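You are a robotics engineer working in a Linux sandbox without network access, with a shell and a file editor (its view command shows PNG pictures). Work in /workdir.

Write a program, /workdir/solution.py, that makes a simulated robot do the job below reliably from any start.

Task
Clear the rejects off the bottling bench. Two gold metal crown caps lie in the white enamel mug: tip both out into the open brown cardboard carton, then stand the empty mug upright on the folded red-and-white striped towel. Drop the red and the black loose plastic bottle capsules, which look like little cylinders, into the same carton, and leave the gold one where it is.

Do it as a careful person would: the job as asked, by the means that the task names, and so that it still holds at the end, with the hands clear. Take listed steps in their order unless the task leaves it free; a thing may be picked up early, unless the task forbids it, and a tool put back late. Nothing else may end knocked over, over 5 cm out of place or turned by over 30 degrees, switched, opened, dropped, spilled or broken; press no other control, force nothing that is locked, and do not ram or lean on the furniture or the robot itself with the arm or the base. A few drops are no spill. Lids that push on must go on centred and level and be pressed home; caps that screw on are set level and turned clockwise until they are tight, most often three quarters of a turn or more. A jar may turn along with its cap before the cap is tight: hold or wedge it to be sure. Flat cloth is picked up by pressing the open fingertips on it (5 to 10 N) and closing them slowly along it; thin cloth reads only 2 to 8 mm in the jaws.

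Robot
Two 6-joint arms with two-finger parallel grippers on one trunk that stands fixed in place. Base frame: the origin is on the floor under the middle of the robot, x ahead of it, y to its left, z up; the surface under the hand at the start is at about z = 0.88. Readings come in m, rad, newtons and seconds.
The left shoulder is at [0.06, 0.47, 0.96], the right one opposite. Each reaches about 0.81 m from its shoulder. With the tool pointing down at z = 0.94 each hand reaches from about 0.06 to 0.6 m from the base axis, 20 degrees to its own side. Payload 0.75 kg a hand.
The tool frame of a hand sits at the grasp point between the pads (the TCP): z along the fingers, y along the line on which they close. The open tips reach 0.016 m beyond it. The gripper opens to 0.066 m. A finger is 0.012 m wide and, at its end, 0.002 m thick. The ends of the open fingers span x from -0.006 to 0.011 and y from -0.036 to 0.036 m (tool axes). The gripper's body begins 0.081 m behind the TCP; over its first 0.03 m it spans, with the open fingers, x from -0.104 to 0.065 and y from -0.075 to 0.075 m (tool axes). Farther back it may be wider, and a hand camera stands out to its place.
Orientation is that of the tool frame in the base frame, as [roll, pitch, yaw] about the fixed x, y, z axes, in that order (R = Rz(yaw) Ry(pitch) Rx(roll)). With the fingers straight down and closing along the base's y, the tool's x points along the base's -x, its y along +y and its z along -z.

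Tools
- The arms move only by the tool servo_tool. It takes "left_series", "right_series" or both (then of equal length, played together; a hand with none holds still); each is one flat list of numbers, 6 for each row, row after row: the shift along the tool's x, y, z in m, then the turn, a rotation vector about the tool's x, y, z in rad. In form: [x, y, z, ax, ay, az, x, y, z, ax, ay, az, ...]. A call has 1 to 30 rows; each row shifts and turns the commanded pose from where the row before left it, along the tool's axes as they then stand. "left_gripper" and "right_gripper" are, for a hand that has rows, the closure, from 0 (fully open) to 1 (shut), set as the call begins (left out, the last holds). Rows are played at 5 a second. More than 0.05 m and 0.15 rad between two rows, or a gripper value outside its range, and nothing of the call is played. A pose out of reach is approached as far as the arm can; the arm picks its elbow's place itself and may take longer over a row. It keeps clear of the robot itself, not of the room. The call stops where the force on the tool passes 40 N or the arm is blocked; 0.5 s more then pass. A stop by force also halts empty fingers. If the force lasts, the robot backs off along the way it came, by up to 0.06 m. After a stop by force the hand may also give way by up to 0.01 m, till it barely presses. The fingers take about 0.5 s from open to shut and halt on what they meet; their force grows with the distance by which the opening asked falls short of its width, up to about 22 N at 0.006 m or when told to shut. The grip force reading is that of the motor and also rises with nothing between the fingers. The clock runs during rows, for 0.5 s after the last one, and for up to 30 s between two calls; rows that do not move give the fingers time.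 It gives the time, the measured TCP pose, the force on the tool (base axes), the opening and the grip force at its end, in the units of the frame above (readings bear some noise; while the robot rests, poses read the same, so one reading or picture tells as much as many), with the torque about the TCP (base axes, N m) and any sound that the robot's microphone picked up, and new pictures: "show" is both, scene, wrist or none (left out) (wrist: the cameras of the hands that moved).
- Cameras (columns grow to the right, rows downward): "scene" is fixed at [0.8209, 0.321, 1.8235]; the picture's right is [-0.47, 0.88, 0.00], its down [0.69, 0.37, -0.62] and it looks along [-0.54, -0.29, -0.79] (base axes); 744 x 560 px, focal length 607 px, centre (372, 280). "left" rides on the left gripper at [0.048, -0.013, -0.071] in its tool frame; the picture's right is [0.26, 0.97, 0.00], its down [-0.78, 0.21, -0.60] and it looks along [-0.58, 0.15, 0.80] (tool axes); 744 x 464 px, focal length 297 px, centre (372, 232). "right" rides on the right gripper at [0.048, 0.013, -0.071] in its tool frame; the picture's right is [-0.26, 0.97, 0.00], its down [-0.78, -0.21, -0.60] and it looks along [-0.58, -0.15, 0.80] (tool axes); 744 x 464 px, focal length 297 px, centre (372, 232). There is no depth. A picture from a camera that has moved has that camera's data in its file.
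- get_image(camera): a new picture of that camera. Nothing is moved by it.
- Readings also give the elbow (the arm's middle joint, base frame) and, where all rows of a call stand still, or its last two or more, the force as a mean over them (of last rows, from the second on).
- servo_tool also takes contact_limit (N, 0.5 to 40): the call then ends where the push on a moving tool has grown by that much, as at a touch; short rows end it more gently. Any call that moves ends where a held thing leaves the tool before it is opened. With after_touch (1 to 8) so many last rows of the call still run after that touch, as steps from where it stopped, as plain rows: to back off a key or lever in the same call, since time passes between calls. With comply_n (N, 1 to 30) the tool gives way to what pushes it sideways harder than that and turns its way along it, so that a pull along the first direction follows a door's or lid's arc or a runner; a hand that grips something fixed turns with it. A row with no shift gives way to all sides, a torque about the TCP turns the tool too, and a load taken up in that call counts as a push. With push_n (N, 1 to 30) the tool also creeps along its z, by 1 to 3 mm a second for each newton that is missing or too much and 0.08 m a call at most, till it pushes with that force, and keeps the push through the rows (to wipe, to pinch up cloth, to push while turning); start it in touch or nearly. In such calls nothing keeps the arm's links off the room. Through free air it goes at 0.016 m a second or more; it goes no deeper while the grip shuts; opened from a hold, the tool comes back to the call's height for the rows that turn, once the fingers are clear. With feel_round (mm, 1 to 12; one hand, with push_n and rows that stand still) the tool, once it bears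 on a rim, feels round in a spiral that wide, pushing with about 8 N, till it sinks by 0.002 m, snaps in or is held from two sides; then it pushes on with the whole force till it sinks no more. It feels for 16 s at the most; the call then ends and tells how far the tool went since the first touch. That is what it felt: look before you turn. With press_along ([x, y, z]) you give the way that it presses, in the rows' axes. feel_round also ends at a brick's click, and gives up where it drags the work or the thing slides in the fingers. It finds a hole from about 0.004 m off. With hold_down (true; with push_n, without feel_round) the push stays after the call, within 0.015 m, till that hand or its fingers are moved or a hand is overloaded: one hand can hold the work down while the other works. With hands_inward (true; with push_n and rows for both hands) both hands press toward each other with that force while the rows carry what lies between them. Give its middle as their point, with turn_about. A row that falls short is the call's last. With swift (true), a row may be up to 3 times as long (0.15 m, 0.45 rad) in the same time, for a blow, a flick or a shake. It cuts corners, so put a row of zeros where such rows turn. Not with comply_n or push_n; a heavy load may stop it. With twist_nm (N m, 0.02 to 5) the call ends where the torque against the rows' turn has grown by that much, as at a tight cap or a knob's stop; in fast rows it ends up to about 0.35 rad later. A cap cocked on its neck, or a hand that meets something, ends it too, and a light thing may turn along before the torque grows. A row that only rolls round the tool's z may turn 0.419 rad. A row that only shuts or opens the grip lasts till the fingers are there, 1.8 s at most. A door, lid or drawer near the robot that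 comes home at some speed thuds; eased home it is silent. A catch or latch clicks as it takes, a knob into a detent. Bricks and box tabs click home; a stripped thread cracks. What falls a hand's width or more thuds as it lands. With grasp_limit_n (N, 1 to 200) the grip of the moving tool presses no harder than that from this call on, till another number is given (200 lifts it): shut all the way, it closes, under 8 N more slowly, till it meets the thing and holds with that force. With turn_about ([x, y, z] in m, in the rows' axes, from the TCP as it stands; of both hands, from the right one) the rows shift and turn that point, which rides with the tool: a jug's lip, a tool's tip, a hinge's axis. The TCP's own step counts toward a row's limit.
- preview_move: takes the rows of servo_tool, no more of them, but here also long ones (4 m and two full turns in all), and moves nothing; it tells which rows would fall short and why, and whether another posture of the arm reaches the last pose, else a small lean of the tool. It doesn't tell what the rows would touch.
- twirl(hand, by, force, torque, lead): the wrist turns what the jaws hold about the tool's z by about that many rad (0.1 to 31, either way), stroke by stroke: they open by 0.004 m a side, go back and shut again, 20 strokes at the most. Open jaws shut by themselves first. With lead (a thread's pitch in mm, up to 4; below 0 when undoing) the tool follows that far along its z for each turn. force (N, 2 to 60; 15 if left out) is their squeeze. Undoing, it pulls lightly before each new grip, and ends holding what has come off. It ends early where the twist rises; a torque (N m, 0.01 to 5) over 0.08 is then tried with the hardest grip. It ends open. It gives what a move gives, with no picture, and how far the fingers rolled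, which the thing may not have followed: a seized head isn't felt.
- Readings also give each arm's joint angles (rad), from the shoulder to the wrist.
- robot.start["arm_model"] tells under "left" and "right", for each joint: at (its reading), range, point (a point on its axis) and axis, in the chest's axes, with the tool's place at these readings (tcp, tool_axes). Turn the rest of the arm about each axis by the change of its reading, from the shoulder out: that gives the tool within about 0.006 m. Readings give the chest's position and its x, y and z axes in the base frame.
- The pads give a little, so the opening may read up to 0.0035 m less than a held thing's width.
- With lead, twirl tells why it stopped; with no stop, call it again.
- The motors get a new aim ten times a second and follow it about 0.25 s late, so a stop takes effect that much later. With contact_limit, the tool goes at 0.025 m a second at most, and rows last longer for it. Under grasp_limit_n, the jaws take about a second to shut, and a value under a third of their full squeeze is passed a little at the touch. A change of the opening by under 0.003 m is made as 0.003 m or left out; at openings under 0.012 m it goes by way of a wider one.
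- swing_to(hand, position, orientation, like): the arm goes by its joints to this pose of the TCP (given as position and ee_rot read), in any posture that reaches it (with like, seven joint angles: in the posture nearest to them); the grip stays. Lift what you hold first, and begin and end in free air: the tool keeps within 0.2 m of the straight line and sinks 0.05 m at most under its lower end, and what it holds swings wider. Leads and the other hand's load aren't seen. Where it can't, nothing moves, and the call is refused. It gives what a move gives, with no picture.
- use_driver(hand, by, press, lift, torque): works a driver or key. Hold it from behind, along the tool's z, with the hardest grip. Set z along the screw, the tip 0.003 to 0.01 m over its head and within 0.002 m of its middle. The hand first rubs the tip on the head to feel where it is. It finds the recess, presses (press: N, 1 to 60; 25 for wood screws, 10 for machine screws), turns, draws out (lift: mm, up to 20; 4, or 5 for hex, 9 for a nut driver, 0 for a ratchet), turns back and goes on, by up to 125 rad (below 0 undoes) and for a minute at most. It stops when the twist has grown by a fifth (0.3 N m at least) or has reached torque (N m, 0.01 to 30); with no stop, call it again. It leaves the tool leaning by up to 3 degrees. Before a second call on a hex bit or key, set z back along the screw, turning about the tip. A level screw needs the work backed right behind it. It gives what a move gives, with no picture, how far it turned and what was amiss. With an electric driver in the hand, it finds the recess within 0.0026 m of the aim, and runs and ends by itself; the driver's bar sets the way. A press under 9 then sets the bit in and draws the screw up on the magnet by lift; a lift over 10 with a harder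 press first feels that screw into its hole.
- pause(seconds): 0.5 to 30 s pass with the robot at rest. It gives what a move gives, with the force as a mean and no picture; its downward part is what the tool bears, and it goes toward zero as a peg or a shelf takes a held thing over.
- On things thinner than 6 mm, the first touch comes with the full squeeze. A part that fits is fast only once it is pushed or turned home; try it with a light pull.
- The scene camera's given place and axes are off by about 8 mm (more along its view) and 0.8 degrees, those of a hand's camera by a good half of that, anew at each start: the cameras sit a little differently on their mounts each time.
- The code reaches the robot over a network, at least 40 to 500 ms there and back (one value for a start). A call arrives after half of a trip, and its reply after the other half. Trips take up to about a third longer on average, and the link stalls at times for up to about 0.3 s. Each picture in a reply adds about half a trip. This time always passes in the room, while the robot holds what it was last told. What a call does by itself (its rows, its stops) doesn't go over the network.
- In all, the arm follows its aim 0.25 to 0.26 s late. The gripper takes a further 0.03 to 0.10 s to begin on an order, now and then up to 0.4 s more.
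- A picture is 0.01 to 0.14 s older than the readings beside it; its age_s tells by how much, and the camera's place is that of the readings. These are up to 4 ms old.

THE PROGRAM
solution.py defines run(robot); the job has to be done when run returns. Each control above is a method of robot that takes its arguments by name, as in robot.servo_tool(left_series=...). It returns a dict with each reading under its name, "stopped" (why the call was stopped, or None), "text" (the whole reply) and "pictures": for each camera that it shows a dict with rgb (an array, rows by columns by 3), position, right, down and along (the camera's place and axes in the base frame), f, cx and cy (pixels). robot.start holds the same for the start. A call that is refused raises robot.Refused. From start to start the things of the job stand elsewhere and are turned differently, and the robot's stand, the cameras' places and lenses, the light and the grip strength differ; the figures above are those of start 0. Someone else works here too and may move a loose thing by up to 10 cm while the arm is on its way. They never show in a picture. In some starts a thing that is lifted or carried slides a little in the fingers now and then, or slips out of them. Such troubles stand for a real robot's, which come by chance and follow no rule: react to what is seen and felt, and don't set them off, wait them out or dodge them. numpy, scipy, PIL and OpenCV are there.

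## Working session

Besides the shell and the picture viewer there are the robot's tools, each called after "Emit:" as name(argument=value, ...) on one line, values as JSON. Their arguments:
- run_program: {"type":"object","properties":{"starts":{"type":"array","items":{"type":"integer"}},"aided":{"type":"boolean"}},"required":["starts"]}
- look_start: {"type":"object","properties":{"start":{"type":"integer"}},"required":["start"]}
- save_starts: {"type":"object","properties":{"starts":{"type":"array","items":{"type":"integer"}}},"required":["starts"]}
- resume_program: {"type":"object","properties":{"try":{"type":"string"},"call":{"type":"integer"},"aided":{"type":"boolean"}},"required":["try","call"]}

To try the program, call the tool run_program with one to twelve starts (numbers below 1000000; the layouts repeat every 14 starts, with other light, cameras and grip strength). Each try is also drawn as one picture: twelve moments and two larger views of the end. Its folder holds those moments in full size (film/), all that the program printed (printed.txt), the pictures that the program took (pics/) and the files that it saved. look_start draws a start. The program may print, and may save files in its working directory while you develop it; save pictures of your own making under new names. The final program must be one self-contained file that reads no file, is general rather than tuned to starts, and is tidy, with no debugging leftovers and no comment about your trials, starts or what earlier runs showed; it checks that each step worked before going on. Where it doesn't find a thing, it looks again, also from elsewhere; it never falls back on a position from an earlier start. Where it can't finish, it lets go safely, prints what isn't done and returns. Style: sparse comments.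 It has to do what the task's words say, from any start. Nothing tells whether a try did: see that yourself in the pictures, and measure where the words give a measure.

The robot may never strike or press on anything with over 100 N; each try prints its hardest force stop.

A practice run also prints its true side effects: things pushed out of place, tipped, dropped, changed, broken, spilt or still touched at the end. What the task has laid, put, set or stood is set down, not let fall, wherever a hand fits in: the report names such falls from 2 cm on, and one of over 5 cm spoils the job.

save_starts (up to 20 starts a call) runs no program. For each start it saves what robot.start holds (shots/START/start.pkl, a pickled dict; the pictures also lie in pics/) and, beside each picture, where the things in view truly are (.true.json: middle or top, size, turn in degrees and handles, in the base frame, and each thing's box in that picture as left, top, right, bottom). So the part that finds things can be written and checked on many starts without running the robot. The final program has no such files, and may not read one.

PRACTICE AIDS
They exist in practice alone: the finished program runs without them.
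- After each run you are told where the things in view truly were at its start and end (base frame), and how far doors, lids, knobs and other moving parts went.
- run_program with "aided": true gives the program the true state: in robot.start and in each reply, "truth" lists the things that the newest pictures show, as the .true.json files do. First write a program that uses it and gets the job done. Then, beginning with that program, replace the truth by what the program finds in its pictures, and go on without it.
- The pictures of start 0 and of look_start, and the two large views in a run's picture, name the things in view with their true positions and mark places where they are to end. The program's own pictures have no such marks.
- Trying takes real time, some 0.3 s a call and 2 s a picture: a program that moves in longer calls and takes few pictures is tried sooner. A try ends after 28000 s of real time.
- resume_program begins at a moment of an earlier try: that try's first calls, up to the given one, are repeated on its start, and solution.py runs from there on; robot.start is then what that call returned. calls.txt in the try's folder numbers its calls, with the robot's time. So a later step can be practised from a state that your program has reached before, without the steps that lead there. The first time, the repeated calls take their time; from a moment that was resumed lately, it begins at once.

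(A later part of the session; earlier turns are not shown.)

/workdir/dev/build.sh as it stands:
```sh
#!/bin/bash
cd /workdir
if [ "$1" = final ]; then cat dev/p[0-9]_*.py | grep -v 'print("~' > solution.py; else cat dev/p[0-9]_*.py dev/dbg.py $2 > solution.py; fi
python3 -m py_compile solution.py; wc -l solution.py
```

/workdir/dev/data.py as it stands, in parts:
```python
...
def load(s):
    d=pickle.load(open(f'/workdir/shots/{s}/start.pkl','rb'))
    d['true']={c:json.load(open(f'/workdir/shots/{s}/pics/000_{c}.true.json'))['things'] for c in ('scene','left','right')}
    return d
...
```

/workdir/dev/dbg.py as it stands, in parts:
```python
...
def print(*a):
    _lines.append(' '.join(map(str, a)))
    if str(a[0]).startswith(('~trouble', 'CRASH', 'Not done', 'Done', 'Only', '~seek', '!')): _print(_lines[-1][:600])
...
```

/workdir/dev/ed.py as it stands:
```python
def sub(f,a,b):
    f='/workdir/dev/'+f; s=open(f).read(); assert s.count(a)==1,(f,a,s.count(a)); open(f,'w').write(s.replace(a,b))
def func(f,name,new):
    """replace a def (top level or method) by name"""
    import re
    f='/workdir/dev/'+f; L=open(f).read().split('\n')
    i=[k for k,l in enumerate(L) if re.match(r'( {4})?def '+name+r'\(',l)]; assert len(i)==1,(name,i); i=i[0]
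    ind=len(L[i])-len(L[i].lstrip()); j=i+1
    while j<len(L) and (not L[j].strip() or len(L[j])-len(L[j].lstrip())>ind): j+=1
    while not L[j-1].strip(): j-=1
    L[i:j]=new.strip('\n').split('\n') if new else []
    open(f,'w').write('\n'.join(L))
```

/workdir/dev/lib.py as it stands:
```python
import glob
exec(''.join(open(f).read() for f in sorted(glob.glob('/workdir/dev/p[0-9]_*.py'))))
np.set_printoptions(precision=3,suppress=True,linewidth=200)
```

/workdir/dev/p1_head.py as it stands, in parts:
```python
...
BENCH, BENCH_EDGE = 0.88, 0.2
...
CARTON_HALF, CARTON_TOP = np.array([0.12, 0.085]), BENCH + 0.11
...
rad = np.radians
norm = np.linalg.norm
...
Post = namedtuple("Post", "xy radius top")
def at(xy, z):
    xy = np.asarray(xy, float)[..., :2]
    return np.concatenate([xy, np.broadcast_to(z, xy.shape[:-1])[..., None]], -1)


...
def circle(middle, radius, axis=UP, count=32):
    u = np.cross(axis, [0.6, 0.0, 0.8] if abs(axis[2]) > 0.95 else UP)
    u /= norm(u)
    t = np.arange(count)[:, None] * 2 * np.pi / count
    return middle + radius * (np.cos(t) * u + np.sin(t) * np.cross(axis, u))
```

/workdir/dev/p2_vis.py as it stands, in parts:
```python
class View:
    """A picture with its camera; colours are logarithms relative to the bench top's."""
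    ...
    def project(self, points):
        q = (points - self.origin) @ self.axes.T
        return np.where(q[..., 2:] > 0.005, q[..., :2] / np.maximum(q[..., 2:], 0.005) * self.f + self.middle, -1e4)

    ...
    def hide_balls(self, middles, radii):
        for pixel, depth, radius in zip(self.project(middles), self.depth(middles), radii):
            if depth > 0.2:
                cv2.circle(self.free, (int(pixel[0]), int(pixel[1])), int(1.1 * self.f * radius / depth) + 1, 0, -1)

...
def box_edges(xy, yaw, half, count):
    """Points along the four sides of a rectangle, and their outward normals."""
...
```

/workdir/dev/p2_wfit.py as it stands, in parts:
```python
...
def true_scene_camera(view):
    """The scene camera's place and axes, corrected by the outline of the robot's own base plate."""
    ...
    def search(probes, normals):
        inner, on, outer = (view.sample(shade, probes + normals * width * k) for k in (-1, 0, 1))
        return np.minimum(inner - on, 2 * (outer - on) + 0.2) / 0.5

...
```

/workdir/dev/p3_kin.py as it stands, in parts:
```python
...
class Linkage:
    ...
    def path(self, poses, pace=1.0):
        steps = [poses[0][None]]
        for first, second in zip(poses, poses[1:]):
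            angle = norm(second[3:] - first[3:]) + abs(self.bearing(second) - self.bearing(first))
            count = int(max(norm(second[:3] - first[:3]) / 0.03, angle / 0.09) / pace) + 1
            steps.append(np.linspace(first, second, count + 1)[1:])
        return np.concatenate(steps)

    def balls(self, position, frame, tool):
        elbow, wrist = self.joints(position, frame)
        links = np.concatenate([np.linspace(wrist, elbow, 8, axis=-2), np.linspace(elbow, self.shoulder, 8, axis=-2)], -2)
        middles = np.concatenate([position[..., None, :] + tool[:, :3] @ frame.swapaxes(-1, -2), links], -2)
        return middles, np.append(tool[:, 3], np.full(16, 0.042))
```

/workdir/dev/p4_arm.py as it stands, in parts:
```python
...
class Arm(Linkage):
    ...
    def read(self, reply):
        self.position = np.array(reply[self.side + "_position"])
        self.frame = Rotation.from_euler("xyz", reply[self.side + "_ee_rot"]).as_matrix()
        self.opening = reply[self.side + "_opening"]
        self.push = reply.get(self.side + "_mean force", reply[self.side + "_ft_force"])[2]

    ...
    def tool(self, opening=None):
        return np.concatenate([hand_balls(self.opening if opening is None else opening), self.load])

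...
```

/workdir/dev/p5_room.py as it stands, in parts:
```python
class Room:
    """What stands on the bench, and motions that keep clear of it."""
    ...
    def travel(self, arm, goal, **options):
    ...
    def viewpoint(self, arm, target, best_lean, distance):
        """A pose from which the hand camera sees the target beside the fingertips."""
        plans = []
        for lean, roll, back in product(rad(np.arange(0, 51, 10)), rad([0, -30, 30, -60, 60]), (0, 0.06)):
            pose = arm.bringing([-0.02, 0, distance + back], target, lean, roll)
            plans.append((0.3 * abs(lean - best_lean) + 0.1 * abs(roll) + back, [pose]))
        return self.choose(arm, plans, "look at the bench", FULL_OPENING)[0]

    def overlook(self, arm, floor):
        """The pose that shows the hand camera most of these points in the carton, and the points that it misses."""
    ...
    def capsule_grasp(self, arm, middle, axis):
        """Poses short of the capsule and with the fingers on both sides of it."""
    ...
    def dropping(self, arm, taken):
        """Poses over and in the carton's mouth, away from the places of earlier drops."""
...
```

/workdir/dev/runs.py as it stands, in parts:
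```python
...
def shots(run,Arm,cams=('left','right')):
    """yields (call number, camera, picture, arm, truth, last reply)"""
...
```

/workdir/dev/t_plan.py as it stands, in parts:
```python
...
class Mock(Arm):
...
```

```bash
cd /workdir; python3 - <<'E'
import re,glob,sys,numpy as np; sys.path.insert(0,'dev'); import data
n=0
for run in sorted(glob.glob('runs/01[0-57]_*')):
    s=int(run.split('start')[1]); C=np.array(data.get(s,'empty waste carton')[0]['centre'][:2])
    L=[l for l in open(run+'/log.txt') if l.startswith('~carton')]
    v=[[float(x) for x in re.findall(r'-?\d+\.?\d*(?:e-?\d+)?',l)] for l in L]
    if len(v)>2 and run!='runs/017_start150': print(run[5:],[f'{np.linalg.norm(x[:2]-C)*1000:.0f}mm {x[3]:.2f}' for x in v[1:]])
E
cat dev/t_plan.py
```

```text
015_start137 ['4mm 0.74', '4mm 0.63']
015_start138 ['1mm 0.78', '2mm 0.75']
015_start139 ['8mm 0.78', '4mm 0.74']
015_start140 ['2mm 0.82', '4mm 0.77']
import sys,time;sys.path.insert(0,'/workdir/dev')
from lib import *;from data import *;from t_scene import true_bottles
class Mock(Arm):
    def move(s,*poses,opening=None,**k):
        if opening is not None: s.opening=opening
        if poses:
            st=s.path([s.pose,*poses]);s.rows+=len(st)
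            g=s.room.gaps(s,st,hand_balls(s.opening));s.least=min(s.least,g[:,:8].min())
            s.pose=poses[-1].copy()
def trial(s,rng,move):
    class R: start=load(s)
    room=Room();r,l=Mock(R,'right'),Mock(R,'left')
    for a in(r,l):a.rows=0;a.least=1;a.room=room
    mug=np.array(get(s,'enamel mug')[0]['centre'][:2])+[0,.016];C=get(s,'empty waste carton')[0];T=np.array(get(s,'folded tea towel')[0]['centre'][:2])
    allc=np.array(sorted(c['centre'][:2] for c in get(s,'shrink capsule')));caps=allc[:2].copy()
    B=true_bottles(s);room.bottles=[Bottle(b,BOTTLES[0]) for b in B];car=Box(np.array(C['centre'][:2]),rad(C['yaw']),1);note=''
    for _ in range(1000 if move else 0):
        d=heading(rng.uniform(0,7))[:2]*rng.uniform(.04,.1);m,c,t,k=mug,car,T,caps.copy()
        if move=='mug':m=mug+d
        if move=='carton':c=car._replace(xy=car.xy+d)
        if move=='towel':t=T+d
        if move=='cap':k[rng.integers(2)]+=d
        ok=(depth_inside(c,CARTON_HALF,m)<-.06 and (depth_inside(c,CARTON_HALF,k)<-.035).all() and (depth_inside(c,CARTON_HALF,B)<-.05).all() and norm(m-t)>.15
            and norm(B-m,axis=1).min()>.1 and norm(B[:,None]-k,axis=2).min()>.075 and norm(k[0]-k[1])>.055 and k[:,0].min()>.25 and m[0]>.27 and t[0]>.29 and box_points(c,CARTON_HALF,1)[:,0].min()>.2)
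        if ok: mug,car,T,caps=m,c,t,k;note=f'{move} {d}';break
    room.carton=car;out=f'{s:2d} {note:24s}';D=lambda p:np.degrees(p[3:]).round().astype(int)
    try:
        M=Mug(at(mug,BENCH+MUG_HEIGHT),UP,np.array([0,-1.,0]))
        room.things['mug']=[Post(mug,.044,.958),Post(mug+[0,-.058],.018,.958)]
        room.travel(r,room.viewpoint(r,M.rim,rad([0,10,20,30,40])));out+=f'view{D(r.pose)}'
        room.things['mug'].pop(0);h,g=room.mug_grasp(r,M);out+=f' grasp{D(g)}'
        room.travel(r,h);r.move(g,opening=.046);r.opening=.003;del room.things['mug'];F=r.frames(g)
        ax=F[2]*[1,0,1];H=Mug(RIM_IN_HAND,ax/norm(ax),M.handle@F);mid=H.rim-H.axis*.039
        r.load=np.array([[*mid,.058],[*(mid+.052*H.handle),.032]]);r.move(r.raised(g,g[2]+.07,0))
        P=room.tipping(r,H);F=r.frames(P[4]);a=F@H.axis;dn=a*a[2]-UP;land=(P[4][:3]+F@H.rim+.041*dn/norm(dn))[:2]+THROW*a[:2]/norm(a[:2])
        out+=f' tip z{P[1][2]:.2f} m{depth_inside(car,CARTON_HALF,land):.3f} gap{room.gaps(r,r.path(P),r.tool()).min():.3f}'
        room.travel(r,P[0]);r.move(*P);r.move(*P[::-1])
        a,p=room.standing(r,H,at(T,TOWEL_TOP));room.travel(r,a);r.move(p);out+=f' stand{D(p)}'
        room.things['mug']=[Post(T,.075,.975)];taken=[]
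        for i in(0,1): room.things[i]=[Post(caps[i],.022,.93)]
        for i in(0,1):
            K=Capsule(at(caps[i],.905),UP,1)
            room.travel(l,room.viewpoint(l,K.middle,rad([20,10,30,40,50])),opening=.066);del room.things[i]
            h,g=room.capsule_grasp(l,K);out+=f' cap{D(g)} {room.gaps(l,l.path([h,g]),l.tool())[:,[0,1,2,3,-1]].min():.3f}'
            room.travel(l,h);l.move(g,opening=.032);l.load=np.array([[.003,0,.006,.031]]);l.move(shifted(g,.05*UP))
            a,p=room.dropping(l,taken);room.travel(l,a);l.move(p);l.move(a);taken.append(p[:2]);l.load=np.zeros((0,4));out+=f' z{p[2]:.2f}'
    except Trouble as t: out+=f' TROUBLE {t}'
    print(out,f'rows {r.rows} {l.rows} bottle {r.least:.3f} {l.least:.3f}',flush=True)
rng=np.random.default_rng(int(sys.argv[2]) if len(sys.argv)>2 else 0)
for move in sys.argv[1].split(','):
    for s in range(14): trial(s,rng,None if move=='none' else move)
```

```bash
cd /workdir; python3 - <<'E'
import sys; sys.path.insert(0,'dev')
from ed import *
sub('t_plan.py','room.viewpoint(r,M.rim,rad([0,10,20,30,40]))','room.viewpoint(r,M.rim,0,.17)')
sub('t_plan.py','room.viewpoint(l,K.middle,rad([20,10,30,40,50]))','room.viewpoint(l,K.middle,rad(20),.17)')
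sub('t_plan.py','room.capsule_grasp(l,K)','room.capsule_grasp(l,K.middle,K.axis)')
sub('t_plan.py','from lib import *;','from lib import *;import lib;lib.print=lambda *a:None;')
sub('t_plan.py',"room=Room();r,l=Mock(R,'right'),Mock(R,'left')","room=Room();r,l=Mock(R,'right'),Mock(R,'left')\n    for a in(r,l):a.pose=np.r_[0.27, 0.58 * np.sign(a.shoulder[1]), 1.14, 0.1, 0, 0]")
sub('t_plan.py',"        for i in(0,1): room.things[i]","        room.travel(r,np.r_[.27,-.58,1.14,.1,0,0]);room.things['g']=[Post(allc[-1],.02,.93)] if len(allc)>2 else []\n        for i in(0,1): room.things[i]")
sub('t_plan.py',"a,p=room.dropping(l,taken);","a,p=room.dropping(l,taken);")
sub('t_plan.py',"out+=f' z{p[2]:.2f}'","out+=f' z{p[2]:.2f}';room.travel(l,room.overlook(l,at(box_edges(car.xy,car.yaw,CARTON_HALF-.012,6)[0],BENCH))[0],opening=.066);room.travel(l,np.r_[.27,.58,1.14,.1,0,0])")
E
(timeout 560 python3 dev/t_plan.py none,mug,mug,mug,cap,cap,cap 1 > /tmp/p1.txt 2>&1 &) ; timeout 560 python3 dev/t_plan.py carton,carton,carton,towel,cap,cap,mug 2 > /tmp/p2.txt 2>&1; sleep 10; wc -l /tmp/p[12].txt; grep -h 'TROUBLE\|Error' /tmp/p[12].txt | cut -c1-230; head -14 /tmp/p1.txt | cut -c1-200 | awk '{$2="";print}' | grep -o 'tip.*stand' | paste -s -d' '
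```

```text
   98 /tmp/p1.txt
   98 /tmp/p2.txt
  196 total
tip z1.15 m0.083 gap0.036 stand tip z1.15 m0.083 gap0.041 stand tip z1.15 m0.083 gap0.036 stand tip z1.19 m0.079 gap0.034 stand tip z1.15 m0.084 gap0.032 stand tip z1.15 m0.083 gap0.043 stand tip z1.15 m0.083 gap0.049 stand tip z1.15 m0.084 gap0.033 stand tip z1.15 m0.084 gap0.034 stand tip z1.15 m0.084 gap0.033 stand tip z1.15 m0.083 gap0.035 stand tip z1.15 m0.083 gap0.043 stand tip z1.15 m0.083 gap0.035 stand tip z1.15 m0.084 gap0.033 stand
```

```bash
cd /workdir; python3 - <<'E'
import re,numpy as np
L=open('/tmp/p1.txt').readlines()+open('/tmp/p2.txt').readlines()
m=np.array([float(re.search(r' m(-?\d\.\d+)',l)[1]) for l in L]); g=np.array([float(re.search(r'gap(-?\d\.\d+)',l)[1]) for l in L])
c=np.array([min(map(float,re.findall(r'cap\[[^]]*\] (-?\d\.\d+)',l))) for l in L]); b=np.array([list(map(float,l.split()[-2:])) for l in L])
print('margin',np.sort(m)[:8]); print('tipgap',np.sort(g)[:8]); print('capgap',np.sort(c)[:12]); print('bottle r',np.sort(b[:,0])[:8],'l',np.sort(b[:,1])[:8])
E
dev/build.sh
```

```text
margin [0.055 0.068 0.072 0.075 0.079 0.079 0.079 0.079]
tipgap [0.032 0.032 0.032 0.032 0.032 0.032 0.032 0.032]
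capgap [0.013 0.014 0.015 0.018 0.02  0.023 0.026 0.026 0.027 0.029 0.029 0.03 ]
bottle r [0.012 0.021 0.022 0.023 0.023 0.025 0.026 0.027] l [0.018 0.022 0.026 0.026 0.03  0.034 0.038 0.04 ]
1371 solution.py
```

Emit:
run_program(starts=[200,201,202,203,204,205,206,207,208,209,210,211])

```text
start 200: the program ran to its end; ended at 198 s after 102 calls; force stops 0; side effects: none; picture: runs/018_start200/film.png
truly, at the start (base frame, m): enamel mug middle [0.45, -0.171, 0.92], turned -90.0 degrees; empty waste carton middle [0.365, 0.07, 0.935], turned 86.0 degrees; crown cap middle [0.45, -0.139, 0.887], turned -90.0 degrees; crown cap middle [0.45, -0.173, 0.887], turned -90.0 degrees; folded tea towel middle [0.446, -0.424, 0.888], turned -151.0 degrees; shrink capsule middle [0.387, 0.257, 0.905], turned -52.0 degrees; shrink capsule middle [0.5, 0.428, 0.905], turned 145.0 degrees; corked bottle middle [0.64, 0.574, 1.03], turned -90.0 degrees; shrink capsule middle [0.64, 0.414, 0.905], turned -90.0 degrees; corked bottle middle [0.625, 0.244, 1.03], turned -90.0 degrees; wooden box lid middle [0.64, -0.506, 0.885], turned -90.0 degrees
truly, at the end (base frame, m): enamel mug middle [0.443, -0.43, 0.937], turned -144.0 degrees; empty waste carton middle [0.365, 0.07, 0.935], turned 86.0 degrees; crown cap middle [0.396, 0.058, 0.887], turned 30.0 degrees; crown cap middle [0.325, 0.122, 0.887], turned -125.0 degrees; folded tea towel middle [0.446, -0.424, 0.888], turned -151.0 degrees; shrink capsule middle [0.319, 0.027, 0.902], turned 84.0 degrees; shrink capsule middle [0.385, 0.107, 0.909], turned 106.0 degrees; corked bottle middle [0.64, 0.574, 1.03], turned -90.0 degrees
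truly, parts that move: cloths drawer slides from 0 (shut) to 315 (open) mm: 0 at the start, 0 to 0 on the way, 0 at the end; sprung label roller slides from 0 (shut) to 22 (open) mm: -0 at the start, -0 to -0 on the way, -0 at the end; labeller roller arm turns from 0 (shut) to 52 (open) degrees: 0 at the start, 0 to 0 on the way, 0 at the end
Done.

start 201: the program ran to its end; ended at 219 s after 108 calls; force stops 0; side effects: none; picture: runs/018_start201/film.png
truly, at the start (base frame, m): enamel mug middle [0.512, -0.215, 0.92], turned -90.0 degrees; empty waste carton middle [0.445, 0.067, 0.935], turned -19.0 degrees; crown cap middle [0.512, -0.183, 0.887], turned -90.0 degrees; folded tea towel middle [0.485, -0.454, 0.888], turned 95.0 degrees; shrink capsule middle [0.508, 0.335, 0.905], turned -14.0 degrees; shrink capsule middle [0.542, 0.257, 0.905], turned -162.0 degrees; corked bottle middle [0.702, 0.53, 1.03], turned -90.0 degrees
truly, at the end (base frame, m): enamel mug middle [0.476, -0.468, 0.937], turned -150.0 degrees; empty waste carton middle [0.445, 0.067, 0.935], turned -19.0 degrees; crown cap middle [0.402, 0.09, 0.887], turned -25.0 degrees; crown cap middle [0.357, 0.122, 0.887], turned 156.0 degrees; folded tea towel middle [0.485, -0.454, 0.888], turned 95.0 degrees; shrink capsule middle [0.379, 0.14, 0.913], turned 106.0 degrees; shrink capsule middle [0.372, 0.047, 0.902], turned 147.0 degrees
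truly, parts that move: cloths drawer slides from 0 (shut) to 315 (open) mm: 0 at the start, 0 to 0 on the way, 0 at the end; bottle labeller crank turns from 0 (shut) to 360 (open) degrees: 0 at the start, 0 to 0 on the way, 0 at the end; ribbon drawer slides from 0 (shut) to 315 (open) mm: 0 at the start, 0 to 0 on the way, 0 at the end; sprung label roller slides from 0 (shut) to 22 (open) mm: -0 at the start, -0 to -0 on the way, -0 at the end; labeller roller arm turns from 0 (shut) to 52 (open) degrees: 0 at the start, 0 to 0 on the way, 0 at the end; labeller turntable turns from 0 (shut) to 360 (open) degrees: 0 at the start, 0 to 0 on the way, 0 at the end
Done.

start 202: the program ran to its end; ended at 172 s after 107 calls; force stops 0; side effects: none; picture: runs/018_start202/film.png
truly, at the start (base frame, m): enamel mug middle [0.458, -0.115, 0.92], turned -90.0 degrees; empty waste carton middle [0.372, 0.158, 0.935], turned 135.0 degrees; crown cap middle [0.458, -0.083, 0.887], turned -90.0 degrees; crown cap middle [0.458, -0.117, 0.887], turned -90.0 degrees; folded tea towel middle [0.399, -0.411, 0.888], turned -44.0 degrees; shrink capsule middle [0.421, 0.415, 0.905], turned -143.0 degrees; shrink capsule middle [0.473, 0.349, 0.905], turned -104.0 degrees; corked bottle middle [0.633, 0.3, 1.03], turned -90.0 degrees; corked bottle middle [0.648, 0.63, 1.03], turned -90.0 degrees; shrink capsule middle [0.648, 0.47, 0.905], turned -90.0 degrees; wooden box lid middle [0.648, -0.45, 0.885], turned -90.0 degrees
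truly, at the end (base frame, m): enamel mug middle [0.4, -0.424, 0.937], turned -113.0 degrees; empty waste carton middle [0.372, 0.158, 0.935], turned 135.0 degrees; crown cap middle [0.435, 0.183, 0.887], turned -74.0 degrees; crown cap middle [0.406, 0.151, 0.887], turned -66.0 degrees; folded tea towel middle [0.399, -0.411, 0.888], turned -44.0 degrees; shrink capsule middle [0.326, 0.128, 0.902], turned 77.0 degrees; shrink capsule middle [0.352, 0.191, 0.909], turned -94.0 degrees; stoppers drawer middle [0.445, -0.59, 0.745], slid to 0.0 (shut 0.0, open 0.315)
truly, parts that move: stoppers drawer slides from 0 (shut) to 315 (open) mm: 0 at the start, 0 to 0 on the way, 0 at the end; bottle labeller crank turns from 0 (shut) to 360 (open) degrees: 0 at the start, 0 to 0 on the way, 0 at the end; sprung label roller slides from 0 (shut) to 22 (open) mm: -0 at the start, -0 to -0 on the way, -0 at the end; labeller roller arm turns from 0 (shut) to 52 (open) degrees: 0 at the start, 0 to 0 on the way, 0 at the end; labeller turntable turns from 0 (shut) to 360 (open) degrees: 0 at the start, 0 to 0 on the way, 0 at the end
Done.

start 203: the program ran to its end; ended at 172 s after 107 calls; force stops 0; side effects: none; picture: runs/018_start203/film.png
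truly, at the start (base frame, m): enamel mug middle [0.349, -0.165, 0.92], turned -90.0 degrees; empty waste carton middle [0.329, 0.086, 0.935], turned 80.0 degrees; crown cap middle [0.349, -0.133, 0.887], turned -90.0 degrees; crown cap middle [0.349, -0.167, 0.887], turned -90.0 degrees; folded tea towel middle [0.341, -0.502, 0.888], turned -66.0 degrees; shrink capsule middle [0.338, 0.419, 0.905], turned -95.0 degrees; shrink capsule middle [0.387, 0.309, 0.905], turned 158.0 degrees; corked bottle middle [0.539, 0.58, 1.03], turned -90.0 degrees; shrink capsule middle [0.539, 0.42, 0.905], turned -90.0 degrees; corked bottle middle [0.524, 0.25, 1.03], turned -90.0 degrees; wooden box lid middle [0.539, -0.5, 0.885], turned -90.0 degrees; new cork middle [0.531, 0.685, 0.908], turned -34.0 degrees; juice bottle middle [0.539, -0.17, 0.995], turned -90.0 degrees; new cork middle [0.587, 0.685, 0.908], turned 125.0 degrees
truly, at the end (base frame, m): enamel mug middle [0.331, -0.506, 0.937], turned -167.0 degrees; empty waste carton middle [0.329, 0.086, 0.935], turned 80.0 degrees; crown cap middle [0.318, 0.027, 0.887], turned 13.0 degrees; crown cap middle [0.329, 0.021, 0.894], turned 124.0 degrees; folded tea towel middle [0.341, -0.502, 0.888], turned -66.0 degrees; shrink capsule middle [0.328, 0.084, 0.909], turned -140.0 degrees; shrink capsule middle [0.273, 0.07, 0.902], turned -131.0 degrees; corked bottle middle [0.539, 0.58, 1.03], turned -90.0 degrees; wooden box lid middle [0.539, -0.5, 0.885], turned -90.0 degrees; shrink capsule middle [0.539, 0.42, 0.905], turned -90.0 degrees; wooden box lid middle [0.529, -0.81, 0.905], turned -89.0 degrees; wooden box lid middle [0.529, -0.81, 0.895], turned -91.0 degrees; wooden box lid middle [0.529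, -0.81, 0.885], turned -89.0 degrees; stoppers drawer middle [0.445, -0.64, 0.745], slid to 0.0 (shut 0.0, open 0.315); corked bottle middle [0.524, 0.25, 1.03], turned -90.0 degrees
truly, parts that move: sprung label roller slides from 0 (shut) to 22 (open) mm: -0 at the start, -0 to -0 on the way, -0 at the end; stoppers drawer slides from 0 (shut) to 315 (open) mm: 0 at the start, 0 to 0 on the way, 0 at the end
Only one cap is in sight in the carton; the other may lie under it.
Done.

start 204: the program ran to its end; ended at 176 s after 111 calls; force stops 0; side effects: none; picture: runs/018_start204/film.png
truly, at the start (base frame, m): enamel mug middle [0.4, -0.242, 0.92], turned -90.0 degrees; empty waste carton middle [0.361, 0.012, 0.935], turned 95.0 degrees; crown cap middle [0.4, -0.21, 0.887], turned -90.0 degrees; crown cap middle [0.4, -0.244, 0.887], turned -90.0 degrees; folded tea towel middle [0.366, -0.46, 0.888], turned 60.0 degrees; shrink capsule middle [0.445, 0.197, 0.905], turned 171.0 degrees; shrink capsule middle [0.367, 0.238, 0.905], turned 99.0 degrees; corked bottle middle [0.59, 0.503, 1.03], turned -90.0 degrees; new cork middle [0.582, 0.608, 0.908], turned -34.0 degrees; shrink capsule middle [0.59, 0.343, 0.905], turned -90.0 degrees; juice bottle middle [0.59, -0.247, 0.995], turned -90.0 degrees; wooden box lid middle [0.59, -0.577, 0.885], turned -90.0 degrees; new cork middle [0.582, 0.653, 0.908], turned -87.0 degrees; corked bottle middle [0.575, 0.173, 1.03], turned -90.0 degrees; new cork middle [0.582, 0.698, 0.908], turned -140.0 degrees; new cork middle [0.638, 0.608, 0.908], turned 125.0 degrees
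truly, at the end (base frame, m): enamel mug middle [0.357, -0.471, 0.937], turned -152.0 degrees; empty waste carton middle [0.361, 0.012, 0.935], turned 95.0 degrees; crown cap middle [0.307, -0.088, 0.887], turned 36.0 degrees; crown cap middle [0.339, 0.008, 0.887], turned -167.0 degrees; folded tea towel middle [0.366, -0.46, 0.888], turned 60.0 degrees; shrink capsule middle [0.308, -0.045, 0.902], turned -1.0 degrees; shrink capsule middle [0.35, 0.044, 0.909], turned 78.0 degrees; corked bottle middle [0.59, 0.503, 1.03], turned -90.0 degrees; wooden box lid middle [0.59, -0.577, 0.885], turned -90.0 degrees; house wine bottle middle [0.58, 0.803, 1.03], turned -90.0 degrees; cork tray middle [0.61, 0.653, 0.891], turned -90.0 degrees; stoppers drawer middle [0.445, -0.64, 0.745], slid to 0.0 (shut 0.0, open 0.315); new cork middle [0.638, 0.608, 0.908], turned 125.0 degrees; new cork middle [0.638, 0.653, 0.908], turned -9.0 degrees
truly, parts that move: stoppers drawer slides from 0 (shut) to 315 (open) mm: 0 at the start, 0 to 0 on the way, 0 at the end; ribbon drawer slides from 0 (shut) to 315 (open) mm: 0 at the start, 0 to 0 on the way, 0 at the end; sprung label roller slides from 0 (shut) to 22 (open) mm: -0 at the start, -0 to -0 on the way, -0 at the end; labeller roller arm turns from 0 (shut) to 52 (open) degrees: 0 at the start, 0 to 0 on the way, 0 at the end; labeller turntable turns from 0 (shut) to 360 (open) degrees: 0 at the start, 0 to 0 on the way, 0 at the end
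Done.

start 205: the program ran to its end; ended at 198 s after 107 calls; force stops 0; side effects: none; picture: runs/018_start205/film.png
truly, at the start (base frame, m): enamel mug middle [0.45, -0.271, 0.92], turned -90.0 degrees; empty waste carton middle [0.428, -0.042, 0.935], turned 83.0 degrees; crown cap middle [0.45, -0.239, 0.887], turned -90.0 degrees; folded tea towel middle [0.452, -0.556, 0.888], turned 140.0 degrees; shrink capsule middle [0.475, 0.28, 0.905], turned -34.0 degrees; shrink capsule middle [0.535, 0.266, 0.905], turned -78.0 degrees; corked bottle middle [0.64, 0.474, 1.03], turned -90.0 degrees; new cork middle [0.632, 0.579, 0.908], turned -34.0 degrees; juice bottle middle [0.64, -0.276, 0.995], turned -90.0 degrees; new cork middle [0.632, 0.624, 0.908], turned -87.0 degrees; shrink capsule middle [0.64, 0.314, 0.905], turned -90.0 degrees
truly, at the end (base frame, m): enamel mug middle [0.439, -0.563, 0.937], turned -163.0 degrees; empty waste carton middle [0.428, -0.042, 0.935], turned 83.0 degrees; crown cap middle [0.504, -0.036, 0.899], turned -57.0 degrees; crown cap middle [0.498, -0.007, 0.887], turned -99.0 degrees; folded tea towel middle [0.452, -0.556, 0.888], turned 140.0 degrees; shrink capsule middle [0.458, 0.01, 0.902], turned -31.0 degrees; shrink capsule middle [0.451, -0.131, 0.902], turned 42.0 degrees; corked bottle middle [0.64, 0.474, 1.03], turned -90.0 degrees; house wine bottle middle [0.63, 0.774, 1.03], turned -90.0 degrees; wooden box lid middle [0.64, -0.606, 0.885], turned -90.0 degrees
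truly, parts that move: cloths drawer slides from 0 (shut) to 315 (open) mm: 0 at the start, 0 to 0 on the way, 0 at the end; ribbon drawer slides from 0 (shut) to 315 (open) mm: 0 at the start, 0 to 0 on the way, 0 at the end; sprung label roller slides from 0 (shut) to 22 (open) mm: -0 at the start, -0 to -0 on the way, -0 at the end; labeller roller arm turns from 0 (shut) to 52 (open) degrees: 0 at the start, 0 to 0 on the way, 0 at the end; labeller turntable turns from 0 (shut) to 360 (open) degrees: 0 at the start, 0 to 0 on the way, 0 at the end; bottle labeller crank turns from 0 (shut) to 360 (open) degrees: 0 at the start, 0 to 0 on the way, 0 at the end
Done.

start 206: the program ran to its end; ended at 226 s after 113 calls; force stops 0; side effects: none; picture: runs/018_start206/film.png
truly, at the start (base frame, m): enamel mug middle [0.37, -0.215, 0.92], turned -90.0 degrees; empty waste carton middle [0.364, -0.02, 0.935], turned 179.0 degrees; crown cap middle [0.37, -0.183, 0.887], turned -90.0 degrees; folded tea towel middle [0.343, -0.542, 0.888], turned 15.0 degrees; shrink capsule middle [0.424, 0.24, 0.905], turned -24.0 degrees; shrink capsule middle [0.342, 0.35, 0.905], turned -96.0 degrees; corked bottle middle [0.56, 0.53, 1.03], turned -90.0 degrees; shrink capsule middle [0.56, 0.37, 0.905], turned -90.0 degrees; wooden box lid middle [0.56, -0.55, 0.885], turned -90.0 degrees; new cork middle [0.552, 0.635, 0.908], turned -34.0 degrees; corked bottle middle [0.545, 0.2, 1.03], turned -90.0 degrees; juice bottle middle [0.56, -0.22, 0.995], turned -90.0 degrees; new cork middle [0.552, 0.68, 0.908], turned -87.0 degrees; new cork middle [0.608, 0.635, 0.908], turned 125.0 degrees; new cork middle [0.552, 0.725, 0.908], turned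 -140.0 degrees; cork tray middle [0.58, 0.68, 0.891], turned -90.0 degrees
truly, at the end (base frame, m): enamel mug middle [0.335, -0.553, 0.937], turned -169.0 degrees; empty waste carton middle [0.364, -0.02, 0.935], turned 179.0 degrees; crown cap middle [0.367, -0.054, 0.887], turned 132.0 degrees; crown cap middle [0.264, 0.053, 0.899], turned -169.0 degrees; folded tea towel middle [0.343, -0.542, 0.888], turned 15.0 degrees; shrink capsule middle [0.364, 0.019, 0.902], turned 11.0 degrees; shrink capsule middle [0.329, -0.004, 0.909], turned -135.0 degrees; corked bottle middle [0.56, 0.53, 1.03], turned -90.0 degrees; wooden box lid middle [0.56, -0.55, 0.885], turned -90.0 degrees; house wine bottle middle [0.55, 0.83, 1.03], turned -90.0 degrees; cork tray middle [0.58, 0.68, 0.891], turned -90.0 degrees; new cork middle [0.608, 0.635, 0.908], turned 125.0 degrees; new cork middle [0.608, 0.68, 0.908], turned -9.0 degrees; stoppers drawer middle [0.445, -0.69, 0.745], slid to 0.0 (shut 0.0, open 0.315)
truly, parts that move: sprung label roller slides from 0 (shut) to 22 (open) mm: -0 at the start, -0 to -0 on the way, -0 at the end; labeller roller arm turns from 0 (shut) to 52 (open) degrees: 0 at the start, 0 to 0 on the way, 0 at the end; stoppers drawer slides from 0 (shut) to 315 (open) mm: 0 at the start, 0 to 0 on the way, 0 at the end
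Only one cap is in sight in the carton; the other may lie under it.
Done.

start 207: the program ran to its end; ended at 167 s after 96 calls; force stops 0; side effects: none; picture: runs/018_start207/film.png
truly, at the start (base frame, m): enamel mug middle [0.4, -0.152, 0.92], turned -90.0 degrees; empty waste carton middle [0.375, 0.12, 0.935], turned -62.0 degrees; crown cap middle [0.4, -0.12, 0.887], turned -90.0 degrees; folded tea towel middle [0.41, -0.389, 0.888], turned -91.0 degrees; shrink capsule middle [0.451, 0.34, 0.905], turned 156.0 degrees; shrink capsule middle [0.382, 0.44, 0.905], turned -75.0 degrees; corked bottle middle [0.59, 0.593, 1.03], turned -90.0 degrees; corked bottle middle [0.575, 0.263, 1.03], turned -90.0 degrees; shrink capsule middle [0.59, 0.433, 0.905], turned -90.0 degrees; wooden box lid middle [0.59, -0.487, 0.885], turned -90.0 degrees; new cork middle [0.582, 0.698, 0.908], turned -34.0 degrees
truly, at the end (base frame, m): enamel mug middle [0.399, -0.4, 0.937], turned -143.0 degrees; empty waste carton middle [0.375, 0.12, 0.935], turned -62.0 degrees; crown cap middle [0.432, 0.054, 0.887], turned -162.0 degrees; crown cap middle [0.332, 0.116, 0.887], turned -95.0 degrees; folded tea towel middle [0.41, -0.389, 0.888], turned -91.0 degrees; shrink capsule middle [0.375, 0.123, 0.909], turned -155.0 degrees; shrink capsule middle [0.356, 0.211, 0.902], turned 27.0 degrees; corked bottle middle [0.59, 0.593, 1.03], turned -90.0 degrees; shrink capsule middle [0.59, 0.433, 0.905], turned -90.0 degrees; wooden box lid middle [0.59, -0.487, 0.885], turned -90.0 degrees; stoppers drawer middle [0.445, -0.59, 0.745], slid to 0.0 (shut 0.0, open 0.315)
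truly, parts that move: stoppers drawer slides from 0 (shut) to 315 (open) mm: 0 at the start, 0 to 0 on the way, 0 at the end; sprung label roller slides from 0 (shut) to 22 (open) mm: -0 at the start, -0 to -0 on the way, -0 at the end; labeller roller arm turns from 0 (shut) to 52 (open) degrees: 0 at the start, 0 to 0 on the way, 0 at the end; labeller turntable turns from 0 (shut) to 360 (open) degrees: 0 at the start, 0 to 0 on the way, 0 at the end
Done.

start 208: the program ran to its end; ended at 201 s after 123 calls; force stops 0; side effects: none; picture: runs/018_start208/film.png
truly, at the start (base frame, m): enamel mug middle [0.45, -0.214, 0.92], turned -90.0 degrees; empty waste carton middle [0.392, -0.034, 0.935], turned 175.0 degrees; crown cap middle [0.45, -0.182, 0.887], turned -90.0 degrees; crown cap middle [0.45, -0.216, 0.887], turned -90.0 degrees; folded tea towel middle [0.453, -0.526, 0.888], turned 60.0 degrees; shrink capsule middle [0.424, 0.376, 0.905], turned 54.0 degrees; shrink capsule middle [0.5, 0.35, 0.905], turned 2.0 degrees; corked bottle middle [0.64, 0.531, 1.03], turned -90.0 degrees; shrink capsule middle [0.64, 0.371, 0.905], turned -90.0 degrees; wooden box lid middle [0.64, -0.549, 0.885], turned -90.0 degrees; new cork middle [0.632, 0.636, 0.908], turned -34.0 degrees; corked bottle middle [0.625, 0.201, 1.03], turned -90.0 degrees
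truly, at the end (base frame, m): enamel mug middle [0.447, -0.525, 0.937], turned -167.0 degrees; empty waste carton middle [0.392, -0.034, 0.935], turned 175.0 degrees; crown cap middle [0.458, -0.026, 0.887], turned 13.0 degrees; crown cap middle [0.388, -0.041, 0.887], turned -170.0 degrees; folded tea towel middle [0.453, -0.526, 0.888], turned 60.0 degrees; shrink capsule middle [0.384, 0.006, 0.902], turned 4.0 degrees; shrink capsule middle [0.35, -0.035, 0.909], turned -46.0 degrees; corked bottle middle [0.64, 0.531, 1.03], turned -90.0 degrees
truly, parts that move: cloths drawer slides from 0 (shut) to 315 (open) mm: 0 at the start, 0 to 0 on the way, 0 at the end; ribbon drawer slides from 0 (shut) to 315 (open) mm: 0 at the start, 0 to 0 on the way, 0 at the end; sprung label roller slides from 0 (shut) to 22 (open) mm: -0 at the start, -0 to -0 on the way, -0 at the end; labeller roller arm turns from 0 (shut) to 52 (open) degrees: 0 at the start, 0 to 0 on the way, 0 at the end
~seek black capsule [0.231 0.521]
~seek black capsule [0.231 0.521]
Done.

start 209: the program ran to its end; ended at 206 s after 115 calls; force stops 0; side effects: none; picture: runs/018_start209/film.png
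truly, at the start (base frame, m): enamel mug middle [0.4, -0.082, 0.92], turned -90.0 degrees; empty waste carton middle [0.434, 0.136, 0.935], turned 91.0 degrees; crown cap middle [0.4, -0.05, 0.887], turned -90.0 degrees; crown cap middle [0.4, -0.084, 0.887], turned -90.0 degrees; folded tea towel middle [0.343, -0.386, 0.888], turned 37.0 degrees; shrink capsule middle [0.4, 0.363, 0.905], turned -53.0 degrees; shrink capsule middle [0.37, 0.486, 0.905], turned -49.0 degrees; corked bottle middle [0.575, 0.333, 1.03], turned -90.0 degrees; shrink capsule middle [0.59, 0.503, 0.905], turned -90.0 degrees; corked bottle middle [0.59, 0.663, 1.03], turned -90.0 degrees; wooden box lid middle [0.59, -0.417, 0.885], turned -90.0 degrees; ribbon drawer middle [0.445, 0.37, 0.745], slid to 0.0 (shut 0.0, open 0.315)
truly, at the end (base frame, m): enamel mug middle [0.326, -0.381, 0.937], turned -147.0 degrees; empty waste carton middle [0.434, 0.136, 0.935], turned 91.0 degrees; crown cap middle [0.394, 0.082, 0.887], turned 81.0 degrees; crown cap middle [0.412, 0.112, 0.887], turned -99.0 degrees; folded tea towel middle [0.343, -0.386, 0.888], turned 37.0 degrees; shrink capsule middle [0.468, 0.15, 0.902], turned -62.0 degrees; shrink capsule middle [0.411, 0.177, 0.909], turned -91.0 degrees; corked bottle middle [0.59, 0.663, 1.03], turned -90.0 degrees; shrink capsule middle [0.59, 0.503, 0.905], turned -90.0 degrees; wooden box lid middle [0.58, -0.727, 0.905], turned -89.0 degrees; corked bottle middle [0.575, 0.333, 1.03], turned -90.0 degrees; wooden box lid middle [0.58, -0.727, 0.895], turned -91.0 degrees; wooden box lid middle [0.58, -0.727, 0.885], turned -89.0 degrees; new cork middle [0.582, 0.768, 0.908], turned -34.0 degrees; stoppers drawer middle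 [0.445, -0.59, 0.745], slid to 0.0 (shut 0.0, open 0.315); wooden box lid middle [0.59, -0.417, 0.885], turned -90.0 degrees
truly, parts that move: ribbon drawer slides from 0 (shut) to 315 (open) mm: 0 at the start, 0 to 0 on the way, 0 at the end; stoppers drawer slides from 0 (shut) to 315 (open) mm: 0 at the start, 0 to 0 on the way, 0 at the end; cloths drawer slides from 0 (shut) to 315 (open) mm: 0 at the start, 0 to 0 on the way, 0 at the end; sprung label roller slides from 0 (shut) to 22 (open) mm: -0 at the start, -0 to -0 on the way, -0 at the end; labeller roller arm turns from 0 (shut) to 52 (open) degrees: 0 at the start, 0 to 0 on the way, 0 at the end; corks drawer slides from 0 (shut) to 315 (open) mm: 0 at the start, 0 to 0 on the way, 0 at the end
Done.

start 210: the program ran to its end; ended at 240 s after 113 calls; force stops 0; side effects: none; picture: runs/018_start210/film.png
truly, at the start (base frame, m): enamel mug middle [0.339, -0.165, 0.92], turned -90.0 degrees; empty waste carton middle [0.338, 0.059, 0.935], turned -177.0 degrees; crown cap middle [0.339, -0.133, 0.887], turned -90.0 degrees; crown cap middle [0.339, -0.167, 0.887], turned -90.0 degrees; folded tea towel middle [0.328, -0.448, 0.888], turned -17.0 degrees; shrink capsule middle [0.277, 0.397, 0.905], turned 156.0 degrees; shrink capsule middle [0.444, 0.337, 0.905], turned -2.0 degrees; corked bottle middle [0.529, 0.58, 1.03], turned -90.0 degrees; shrink capsule middle [0.529, 0.42, 0.905], turned -90.0 degrees; corked bottle middle [0.514, 0.25, 1.03], turned -90.0 degrees; wooden box lid middle [0.529, -0.5, 0.885], turned -90.0 degrees; new cork middle [0.521, 0.685, 0.908], turned -34.0 degrees; juice bottle middle [0.529, -0.17, 0.995], turned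 -90.0 degrees; new cork middle [0.521, 0.73, 0.908], turned -87.0 degrees; new cork middle [0.577, 0.685, 0.908], turned 125.0 degrees
truly, at the end (base frame, m): enamel mug middle [0.312, -0.44, 0.937], turned -147.0 degrees; empty waste carton middle [0.338, 0.059, 0.935], turned -177.0 degrees; crown cap middle [0.263, 0.061, 0.887], turned 166.0 degrees; crown cap middle [0.422, 0.064, 0.887], turned 93.0 degrees; folded tea towel middle [0.328, -0.448, 0.888], turned -17.0 degrees; shrink capsule middle [0.339, 0.077, 0.909], turned 120.0 degrees; shrink capsule middle [0.292, 0.109, 0.902], turned -4.0 degrees; corked bottle middle [0.529, 0.58, 1.03], turned -90.0 degrees; new cork middle [0.521, 0.685, 0.908], turned -34.0 degrees; wooden box lid middle [0.529, -0.5, 0.885], turned -90.0 degrees; new cork middle [0.521, 0.73, 0.908], turned -87.0 degrees; shrink capsule middle [0.529, 0.42, 0.905], turned -90.0 degrees; new cork middle [0.521, 0.775, 0.908], turned -140.0 degrees; cork tray middle [0.549, 0.73, 0.891], turned -90.0 degrees; wooden box lid middle [0.519, -0.81, 0.905], turned -89.0 degrees; wooden box lid middle [0.519, -0.81, 0.895], turned -91.0 degrees
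truly, parts that move: cloths drawer slides from 0 (shut) to 315 (open) mm: 0 at the start, 0 to 0 on the way, 0 at the end; stoppers drawer slides from 0 (shut) to 315 (open) mm: 0 at the start, 0 to 0 on the way, 0 at the end; ribbon drawer slides from 0 (shut) to 315 (open) mm: 0 at the start, 0 to 0 on the way, 0 at the end; sprung label roller slides from 0 (shut) to 22 (open) mm: -0 at the start, -0 to -0 on the way, -0 at the end; labeller roller arm turns from 0 (shut) to 52 (open) degrees: 0 at the start, 0 to 0 on the way, 0 at the end
Done.

start 211: the program ran to its end; ended at 194 s after 96 calls; force stops 0; side effects: none; picture: runs/018_start211/film.png
truly, at the start (base frame, m): enamel mug middle [0.4, -0.174, 0.92], turned -90.0 degrees; empty waste carton middle [0.354, 0.087, 0.935], turned 173.0 degrees; crown cap middle [0.4, -0.176, 0.887], turned -90.0 degrees; folded tea towel middle [0.36, -0.433, 0.888], turned 34.0 degrees; shrink capsule middle [0.371, 0.227, 0.905], turned 157.0 degrees; shrink capsule middle [0.496, 0.37, 0.905], turned 108.0 degrees; corked bottle middle [0.59, 0.571, 1.03], turned -90.0 degrees; shrink capsule middle [0.59, 0.411, 0.905], turned -90.0 degrees; corked bottle middle [0.575, 0.241, 1.03], turned -90.0 degrees; wooden box lid middle [0.59, -0.509, 0.885], turned -90.0 degrees; new cork middle [0.582, 0.676, 0.908], turned -34.0 degrees
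truly, at the end (base frame, m): enamel mug middle [0.363, -0.442, 0.937], turned -147.0 degrees; empty waste carton middle [0.354, 0.087, 0.935], turned 173.0 degrees; crown cap middle [0.361, 0.065, 0.887], turned 161.0 degrees; crown cap middle [0.434, 0.108, 0.887], turned -7.0 degrees; folded tea towel middle [0.36, -0.433, 0.888], turned 34.0 degrees; shrink capsule middle [0.341, 0.143, 0.902], turned -130.0 degrees; shrink capsule middle [0.286, 0.134, 0.902], turned 30.0 degrees; corked bottle middle [0.59, 0.571, 1.03], turned -90.0 degrees; wooden box lid middle [0.59, -0.509, 0.885], turned -90.0 degrees; shrink capsule middle [0.59, 0.411, 0.905], turned -90.0 degrees; stoppers drawer middle [0.445, -0.69, 0.745], slid to 0.0 (shut 0.0, open 0.315)
truly, parts that move: corks drawer slides from 0 (shut) to 315 (open) mm: 0 at the start, 0 to 0 on the way, 0 at the end; stoppers drawer slides from 0 (shut) to 315 (open) mm: 0 at the start, 0 to 0 on the way, 0 at the end; ribbon drawer slides from 0 (shut) to 315 (open) mm: 0 at the start, 0 to 0 on the way, 0 at the end; sprung label roller slides from 0 (shut) to 22 (open) mm: -0 at the start, -0 to -0 on the way, -0 at the end; labeller roller arm turns from 0 (shut) to 52 (open) degrees: 0 at the start, 0 to 0 on the way, 0 at the end
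Done.
```

```bash
cd /workdir; cat > dev/chk.py <<'E'
import re,glob,sys,numpy as np,pickle; sys.path.insert(0,'/workdir/dev'); import data
num=lambda l:[float(x) for x in re.findall(r'-?\d+\.?\d*(?:e-?\d+)?',l)]
for run in sys.argv[1:]:
    s=int(run.split('start')[1]); L=open(run+'/log.txt').read().split('\n')
    m=np.array(data.get(s,'enamel mug')[0]['centre'][:2])+[0,.016]; K=np.array([c['centre'][:2] for c in data.get(s,'shrink capsule')])
    start,log=pickle.load(open(run+'/log.pkl','rb'))
    pk=[o for n,kw,o in log if kw.get('grasp_limit_n')==10]
    mug=[num(l) for l in L if l.startswith('~mug')]
    held=np.array([num(l) for l in L if l.startswith('~held')])
    out=f"{s} mug {np.linalg.norm(mug[3][:2]-m)*1000:.0f} caps {[int(np.linalg.norm(K-o['left_position'][:2],axis=1).min()*1000) for o in pk]} op {[o['left_opening'] for o in pk]}"
    out+=f" slide {np.ptp(held[:,[0,2]],axis=0).max()*1000:.0f}mm {np.degrees(np.ptp(held[:,3])):.0f}deg fit {held[:,6].min():.2f} op {held[:,7].min()}"
    out+=' in '+' '.join(l[13:17] for l in L if l.startswith('~in carton'))
    out+=' '+' '.join(f"#{i+1}:{o['stopped']}" for i,(n,kw,o) in enumerate(log) if o.get('stopped'))
    print(out)
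E
python3 dev/chk.py runs/018*; grep -E '^~(survey|black)' runs/018_start208/log.txt | sed 's/.*mug/mug/' | cut -c1-220
```

```text
200 mug 3 caps [4, 4] op [0.0319, 0.0319] slide 12mm 2deg fit 0.74 op 0.0024 in 0.89 0.93 
201 mug 5 caps [2, 2] op [0.0315, 0.0313] slide 2mm 4deg fit 0.86 op 0.0025 in 0.85 0.6, 
202 mug 2 caps [9, 5] op [0.0315, 0.0323] slide 6mm 11deg fit 0.83 op 0.0022 in 0.83 0.95 
203 mug 6 caps [1, 3] op [0.0322, 0.0322] slide 1mm 3deg fit 0.81 op 0.0036 in 0.94 0.77 
204 mug 2 caps [2, 4] op [0.031, 0.0317] slide 2mm 5deg fit 0.78 op 0.0024 in 0.75 0.89 
205 mug 0 caps [4, 1] op [0.032, 0.0313] slide 23mm 32deg fit 0.22 op 0.0051 in 0.89 0.84 
206 mug 5 caps [8, 1] op [0.032, 0.0317] slide 1mm 2deg fit 0.81 op 0.0026 in 0.89 0.92 
207 mug 5 caps [1, 3] op [0.0319, 0.0319] slide 4mm 7deg fit 0.81 op 0.0023 in 0.88 0.86 
208 mug 2 caps [8, 7] op [0.0321, 0.0321] slide 1mm 2deg fit 0.64 op 0.0035 in 0.5, 0.86 
209 mug 2 caps [1, 1] op [0.0319, 0.0316] slide 1mm 1deg fit 0.88 op 0.0036 in 0.92 0.7, 
210 mug 4 caps [3, 3] op [0.0323, 0.0324] slide 8mm 1deg fit 0.92 op 0.0022 in 0.9, 0.75 
211 mug 2 caps [1, 2] op [0.032, 0.0318] slide 3mm 2deg fit 0.78 op 0.0024 in 0.9, 0.84 
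mug': [array([ 0.458, -0.2  ])], 'red': [array([0.423, 0.38 ])], 'black': [array([0.231, 0.521]), array([0.497, 0.356]), array([0.24 , 0.103])]}
mug': [array([ 0.46 , -0.526])], 'red': [array([0.423, 0.38 ])], 'black': [array([0.231, 0.521]), array([0.495, 0.359]), array([0.24 , 0.103])]}
mug': [array([ 0.46 , -0.526])], 'red': [], 'black': [array([0.231, 0.521]), array([0.503, 0.35 ]), array([0.24 , 0.103])]}
~black [0.227 0.394 0.897] [0. 1. 0.] 0.6 [0.211 0.408 0.933] 0.31
~black [0.218 0.459 0.905] [0. 0. 1.] 0.47 [0.198 0.464 0.938] 0.28
mug': [array([ 0.46 , -0.526])], 'red': [], 'black': [array([0.231, 0.521]), array([0.502, 0.353]), array([0.24 , 0.103])]}
~black [0.227 0.39  0.897] [0. 1. 0.] 0.57 [0.224 0.392 0.899] 0.5
~black [0.218 0.461 0.905] [0. 0. 1.] 0.48 [0.2   0.464 0.961] 0.23
~black [0.492 0.367 0.905] [0. 0. 1.] 0.8 [0.505 0.366 0.889] 1.0
```

```bash
cd /workdir; grep -E -A1 '^~held' runs/018_start205/log.txt | grep -v '^--' | cut -c1-150; grep -h '^~held' runs/018_start20[02]/log.txt; grep '^~lower' runs/018_start205/log.txt;  python3 - <<'E'
import sys; sys.path.insert(0,'/workdir/dev')
from lib import *; from runs import *; import lib
ims=[]
for n,c,p,arm,truth,last in shots('runs/018_start205',Arm,('right',)):
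    if arm.opening<0.02: ims.append(cv2.resize(p['rgb'],None,fx=.8,fy=.8))
k=0
for n,c,p,arm,truth,last in shots('runs/018_start208',Arm,('scene',)):
    k+=1
    if k==2:
        v=View(p); v.origin,v.axes=true_scene_camera(v)
        for a in arm.values(): v.hide_balls(*a.balls(a.position,a.frame,a.tool()))
        im=p['rgb'].copy(); im[v.free==0]=im[v.free==0]//2+[0,60,60]
        for xy in ([.231,.521],[.24,.103]): cv2.circle(im,tuple(int(x) for x in v.project(at(xy,.9))),14,(255,0,255),1)
        sc=im[:371,744-595:]
ims=ims[:3]+[sc]
Image.fromarray(np.vstack([np.hstack(ims[:2]),np.hstack(ims[2:])])).save('/tmp/a.png')
E
```

```text
~held [ 0.008 -0.041  0.006] [ 0.346 -0.002 -0.938] 0.42 0.0051
  #23 t=36.1 r n=30 p=[0.4088, -0.0562, 1.1724] F=[-11.0, -13.3, -11.2] op=0.0051 q=[ 1.12 -0.01  1.09  0.56]  
~held [ 0.016 -0.053 -0.006] [ 0.159 -0.001 -0.987] 0.22 0.0051
  #33 t=61.1 r n=30 p=[0.4605, -0.53, 1.0876] F=[-17.1, 2.7, -11.1] op=0.0051 q=[ 1.26 -0.01  1.72  0.1 ]  
~held [ 0.018 -0.039 -0.017] [ 0.71   0.    -0.705] 0.3 0.0051
  #36 get_image {'camera': 'right'} 
~held [ 0.001 -0.039 -0.018] [ 0.05   0.001 -0.999] 0.94 0.0029
~held [ 0.002 -0.041 -0.012] [ 0.083 -0.002 -0.997] 0.9 0.0027
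~held [ 0.002 -0.04  -0.006] [ 0.047  0.    -0.999] 0.74 0.0024
~held [ 0.001 -0.038 -0.015] [-0.007  0.001 -1.   ] 0.91 0.0031
~held [ 0.001 -0.04  -0.017] [ 0.127  0.    -0.992] 0.83 0.0024
~held [ 0.001 -0.039 -0.011] [-0.059  0.003 -0.998] 0.92 0.0022
~lower [0.002 0.002 0.017] 23.2
~lower [0.002 0.002 0.015] 22.75
~lower [0.002 0.002 0.015] 28.96
```

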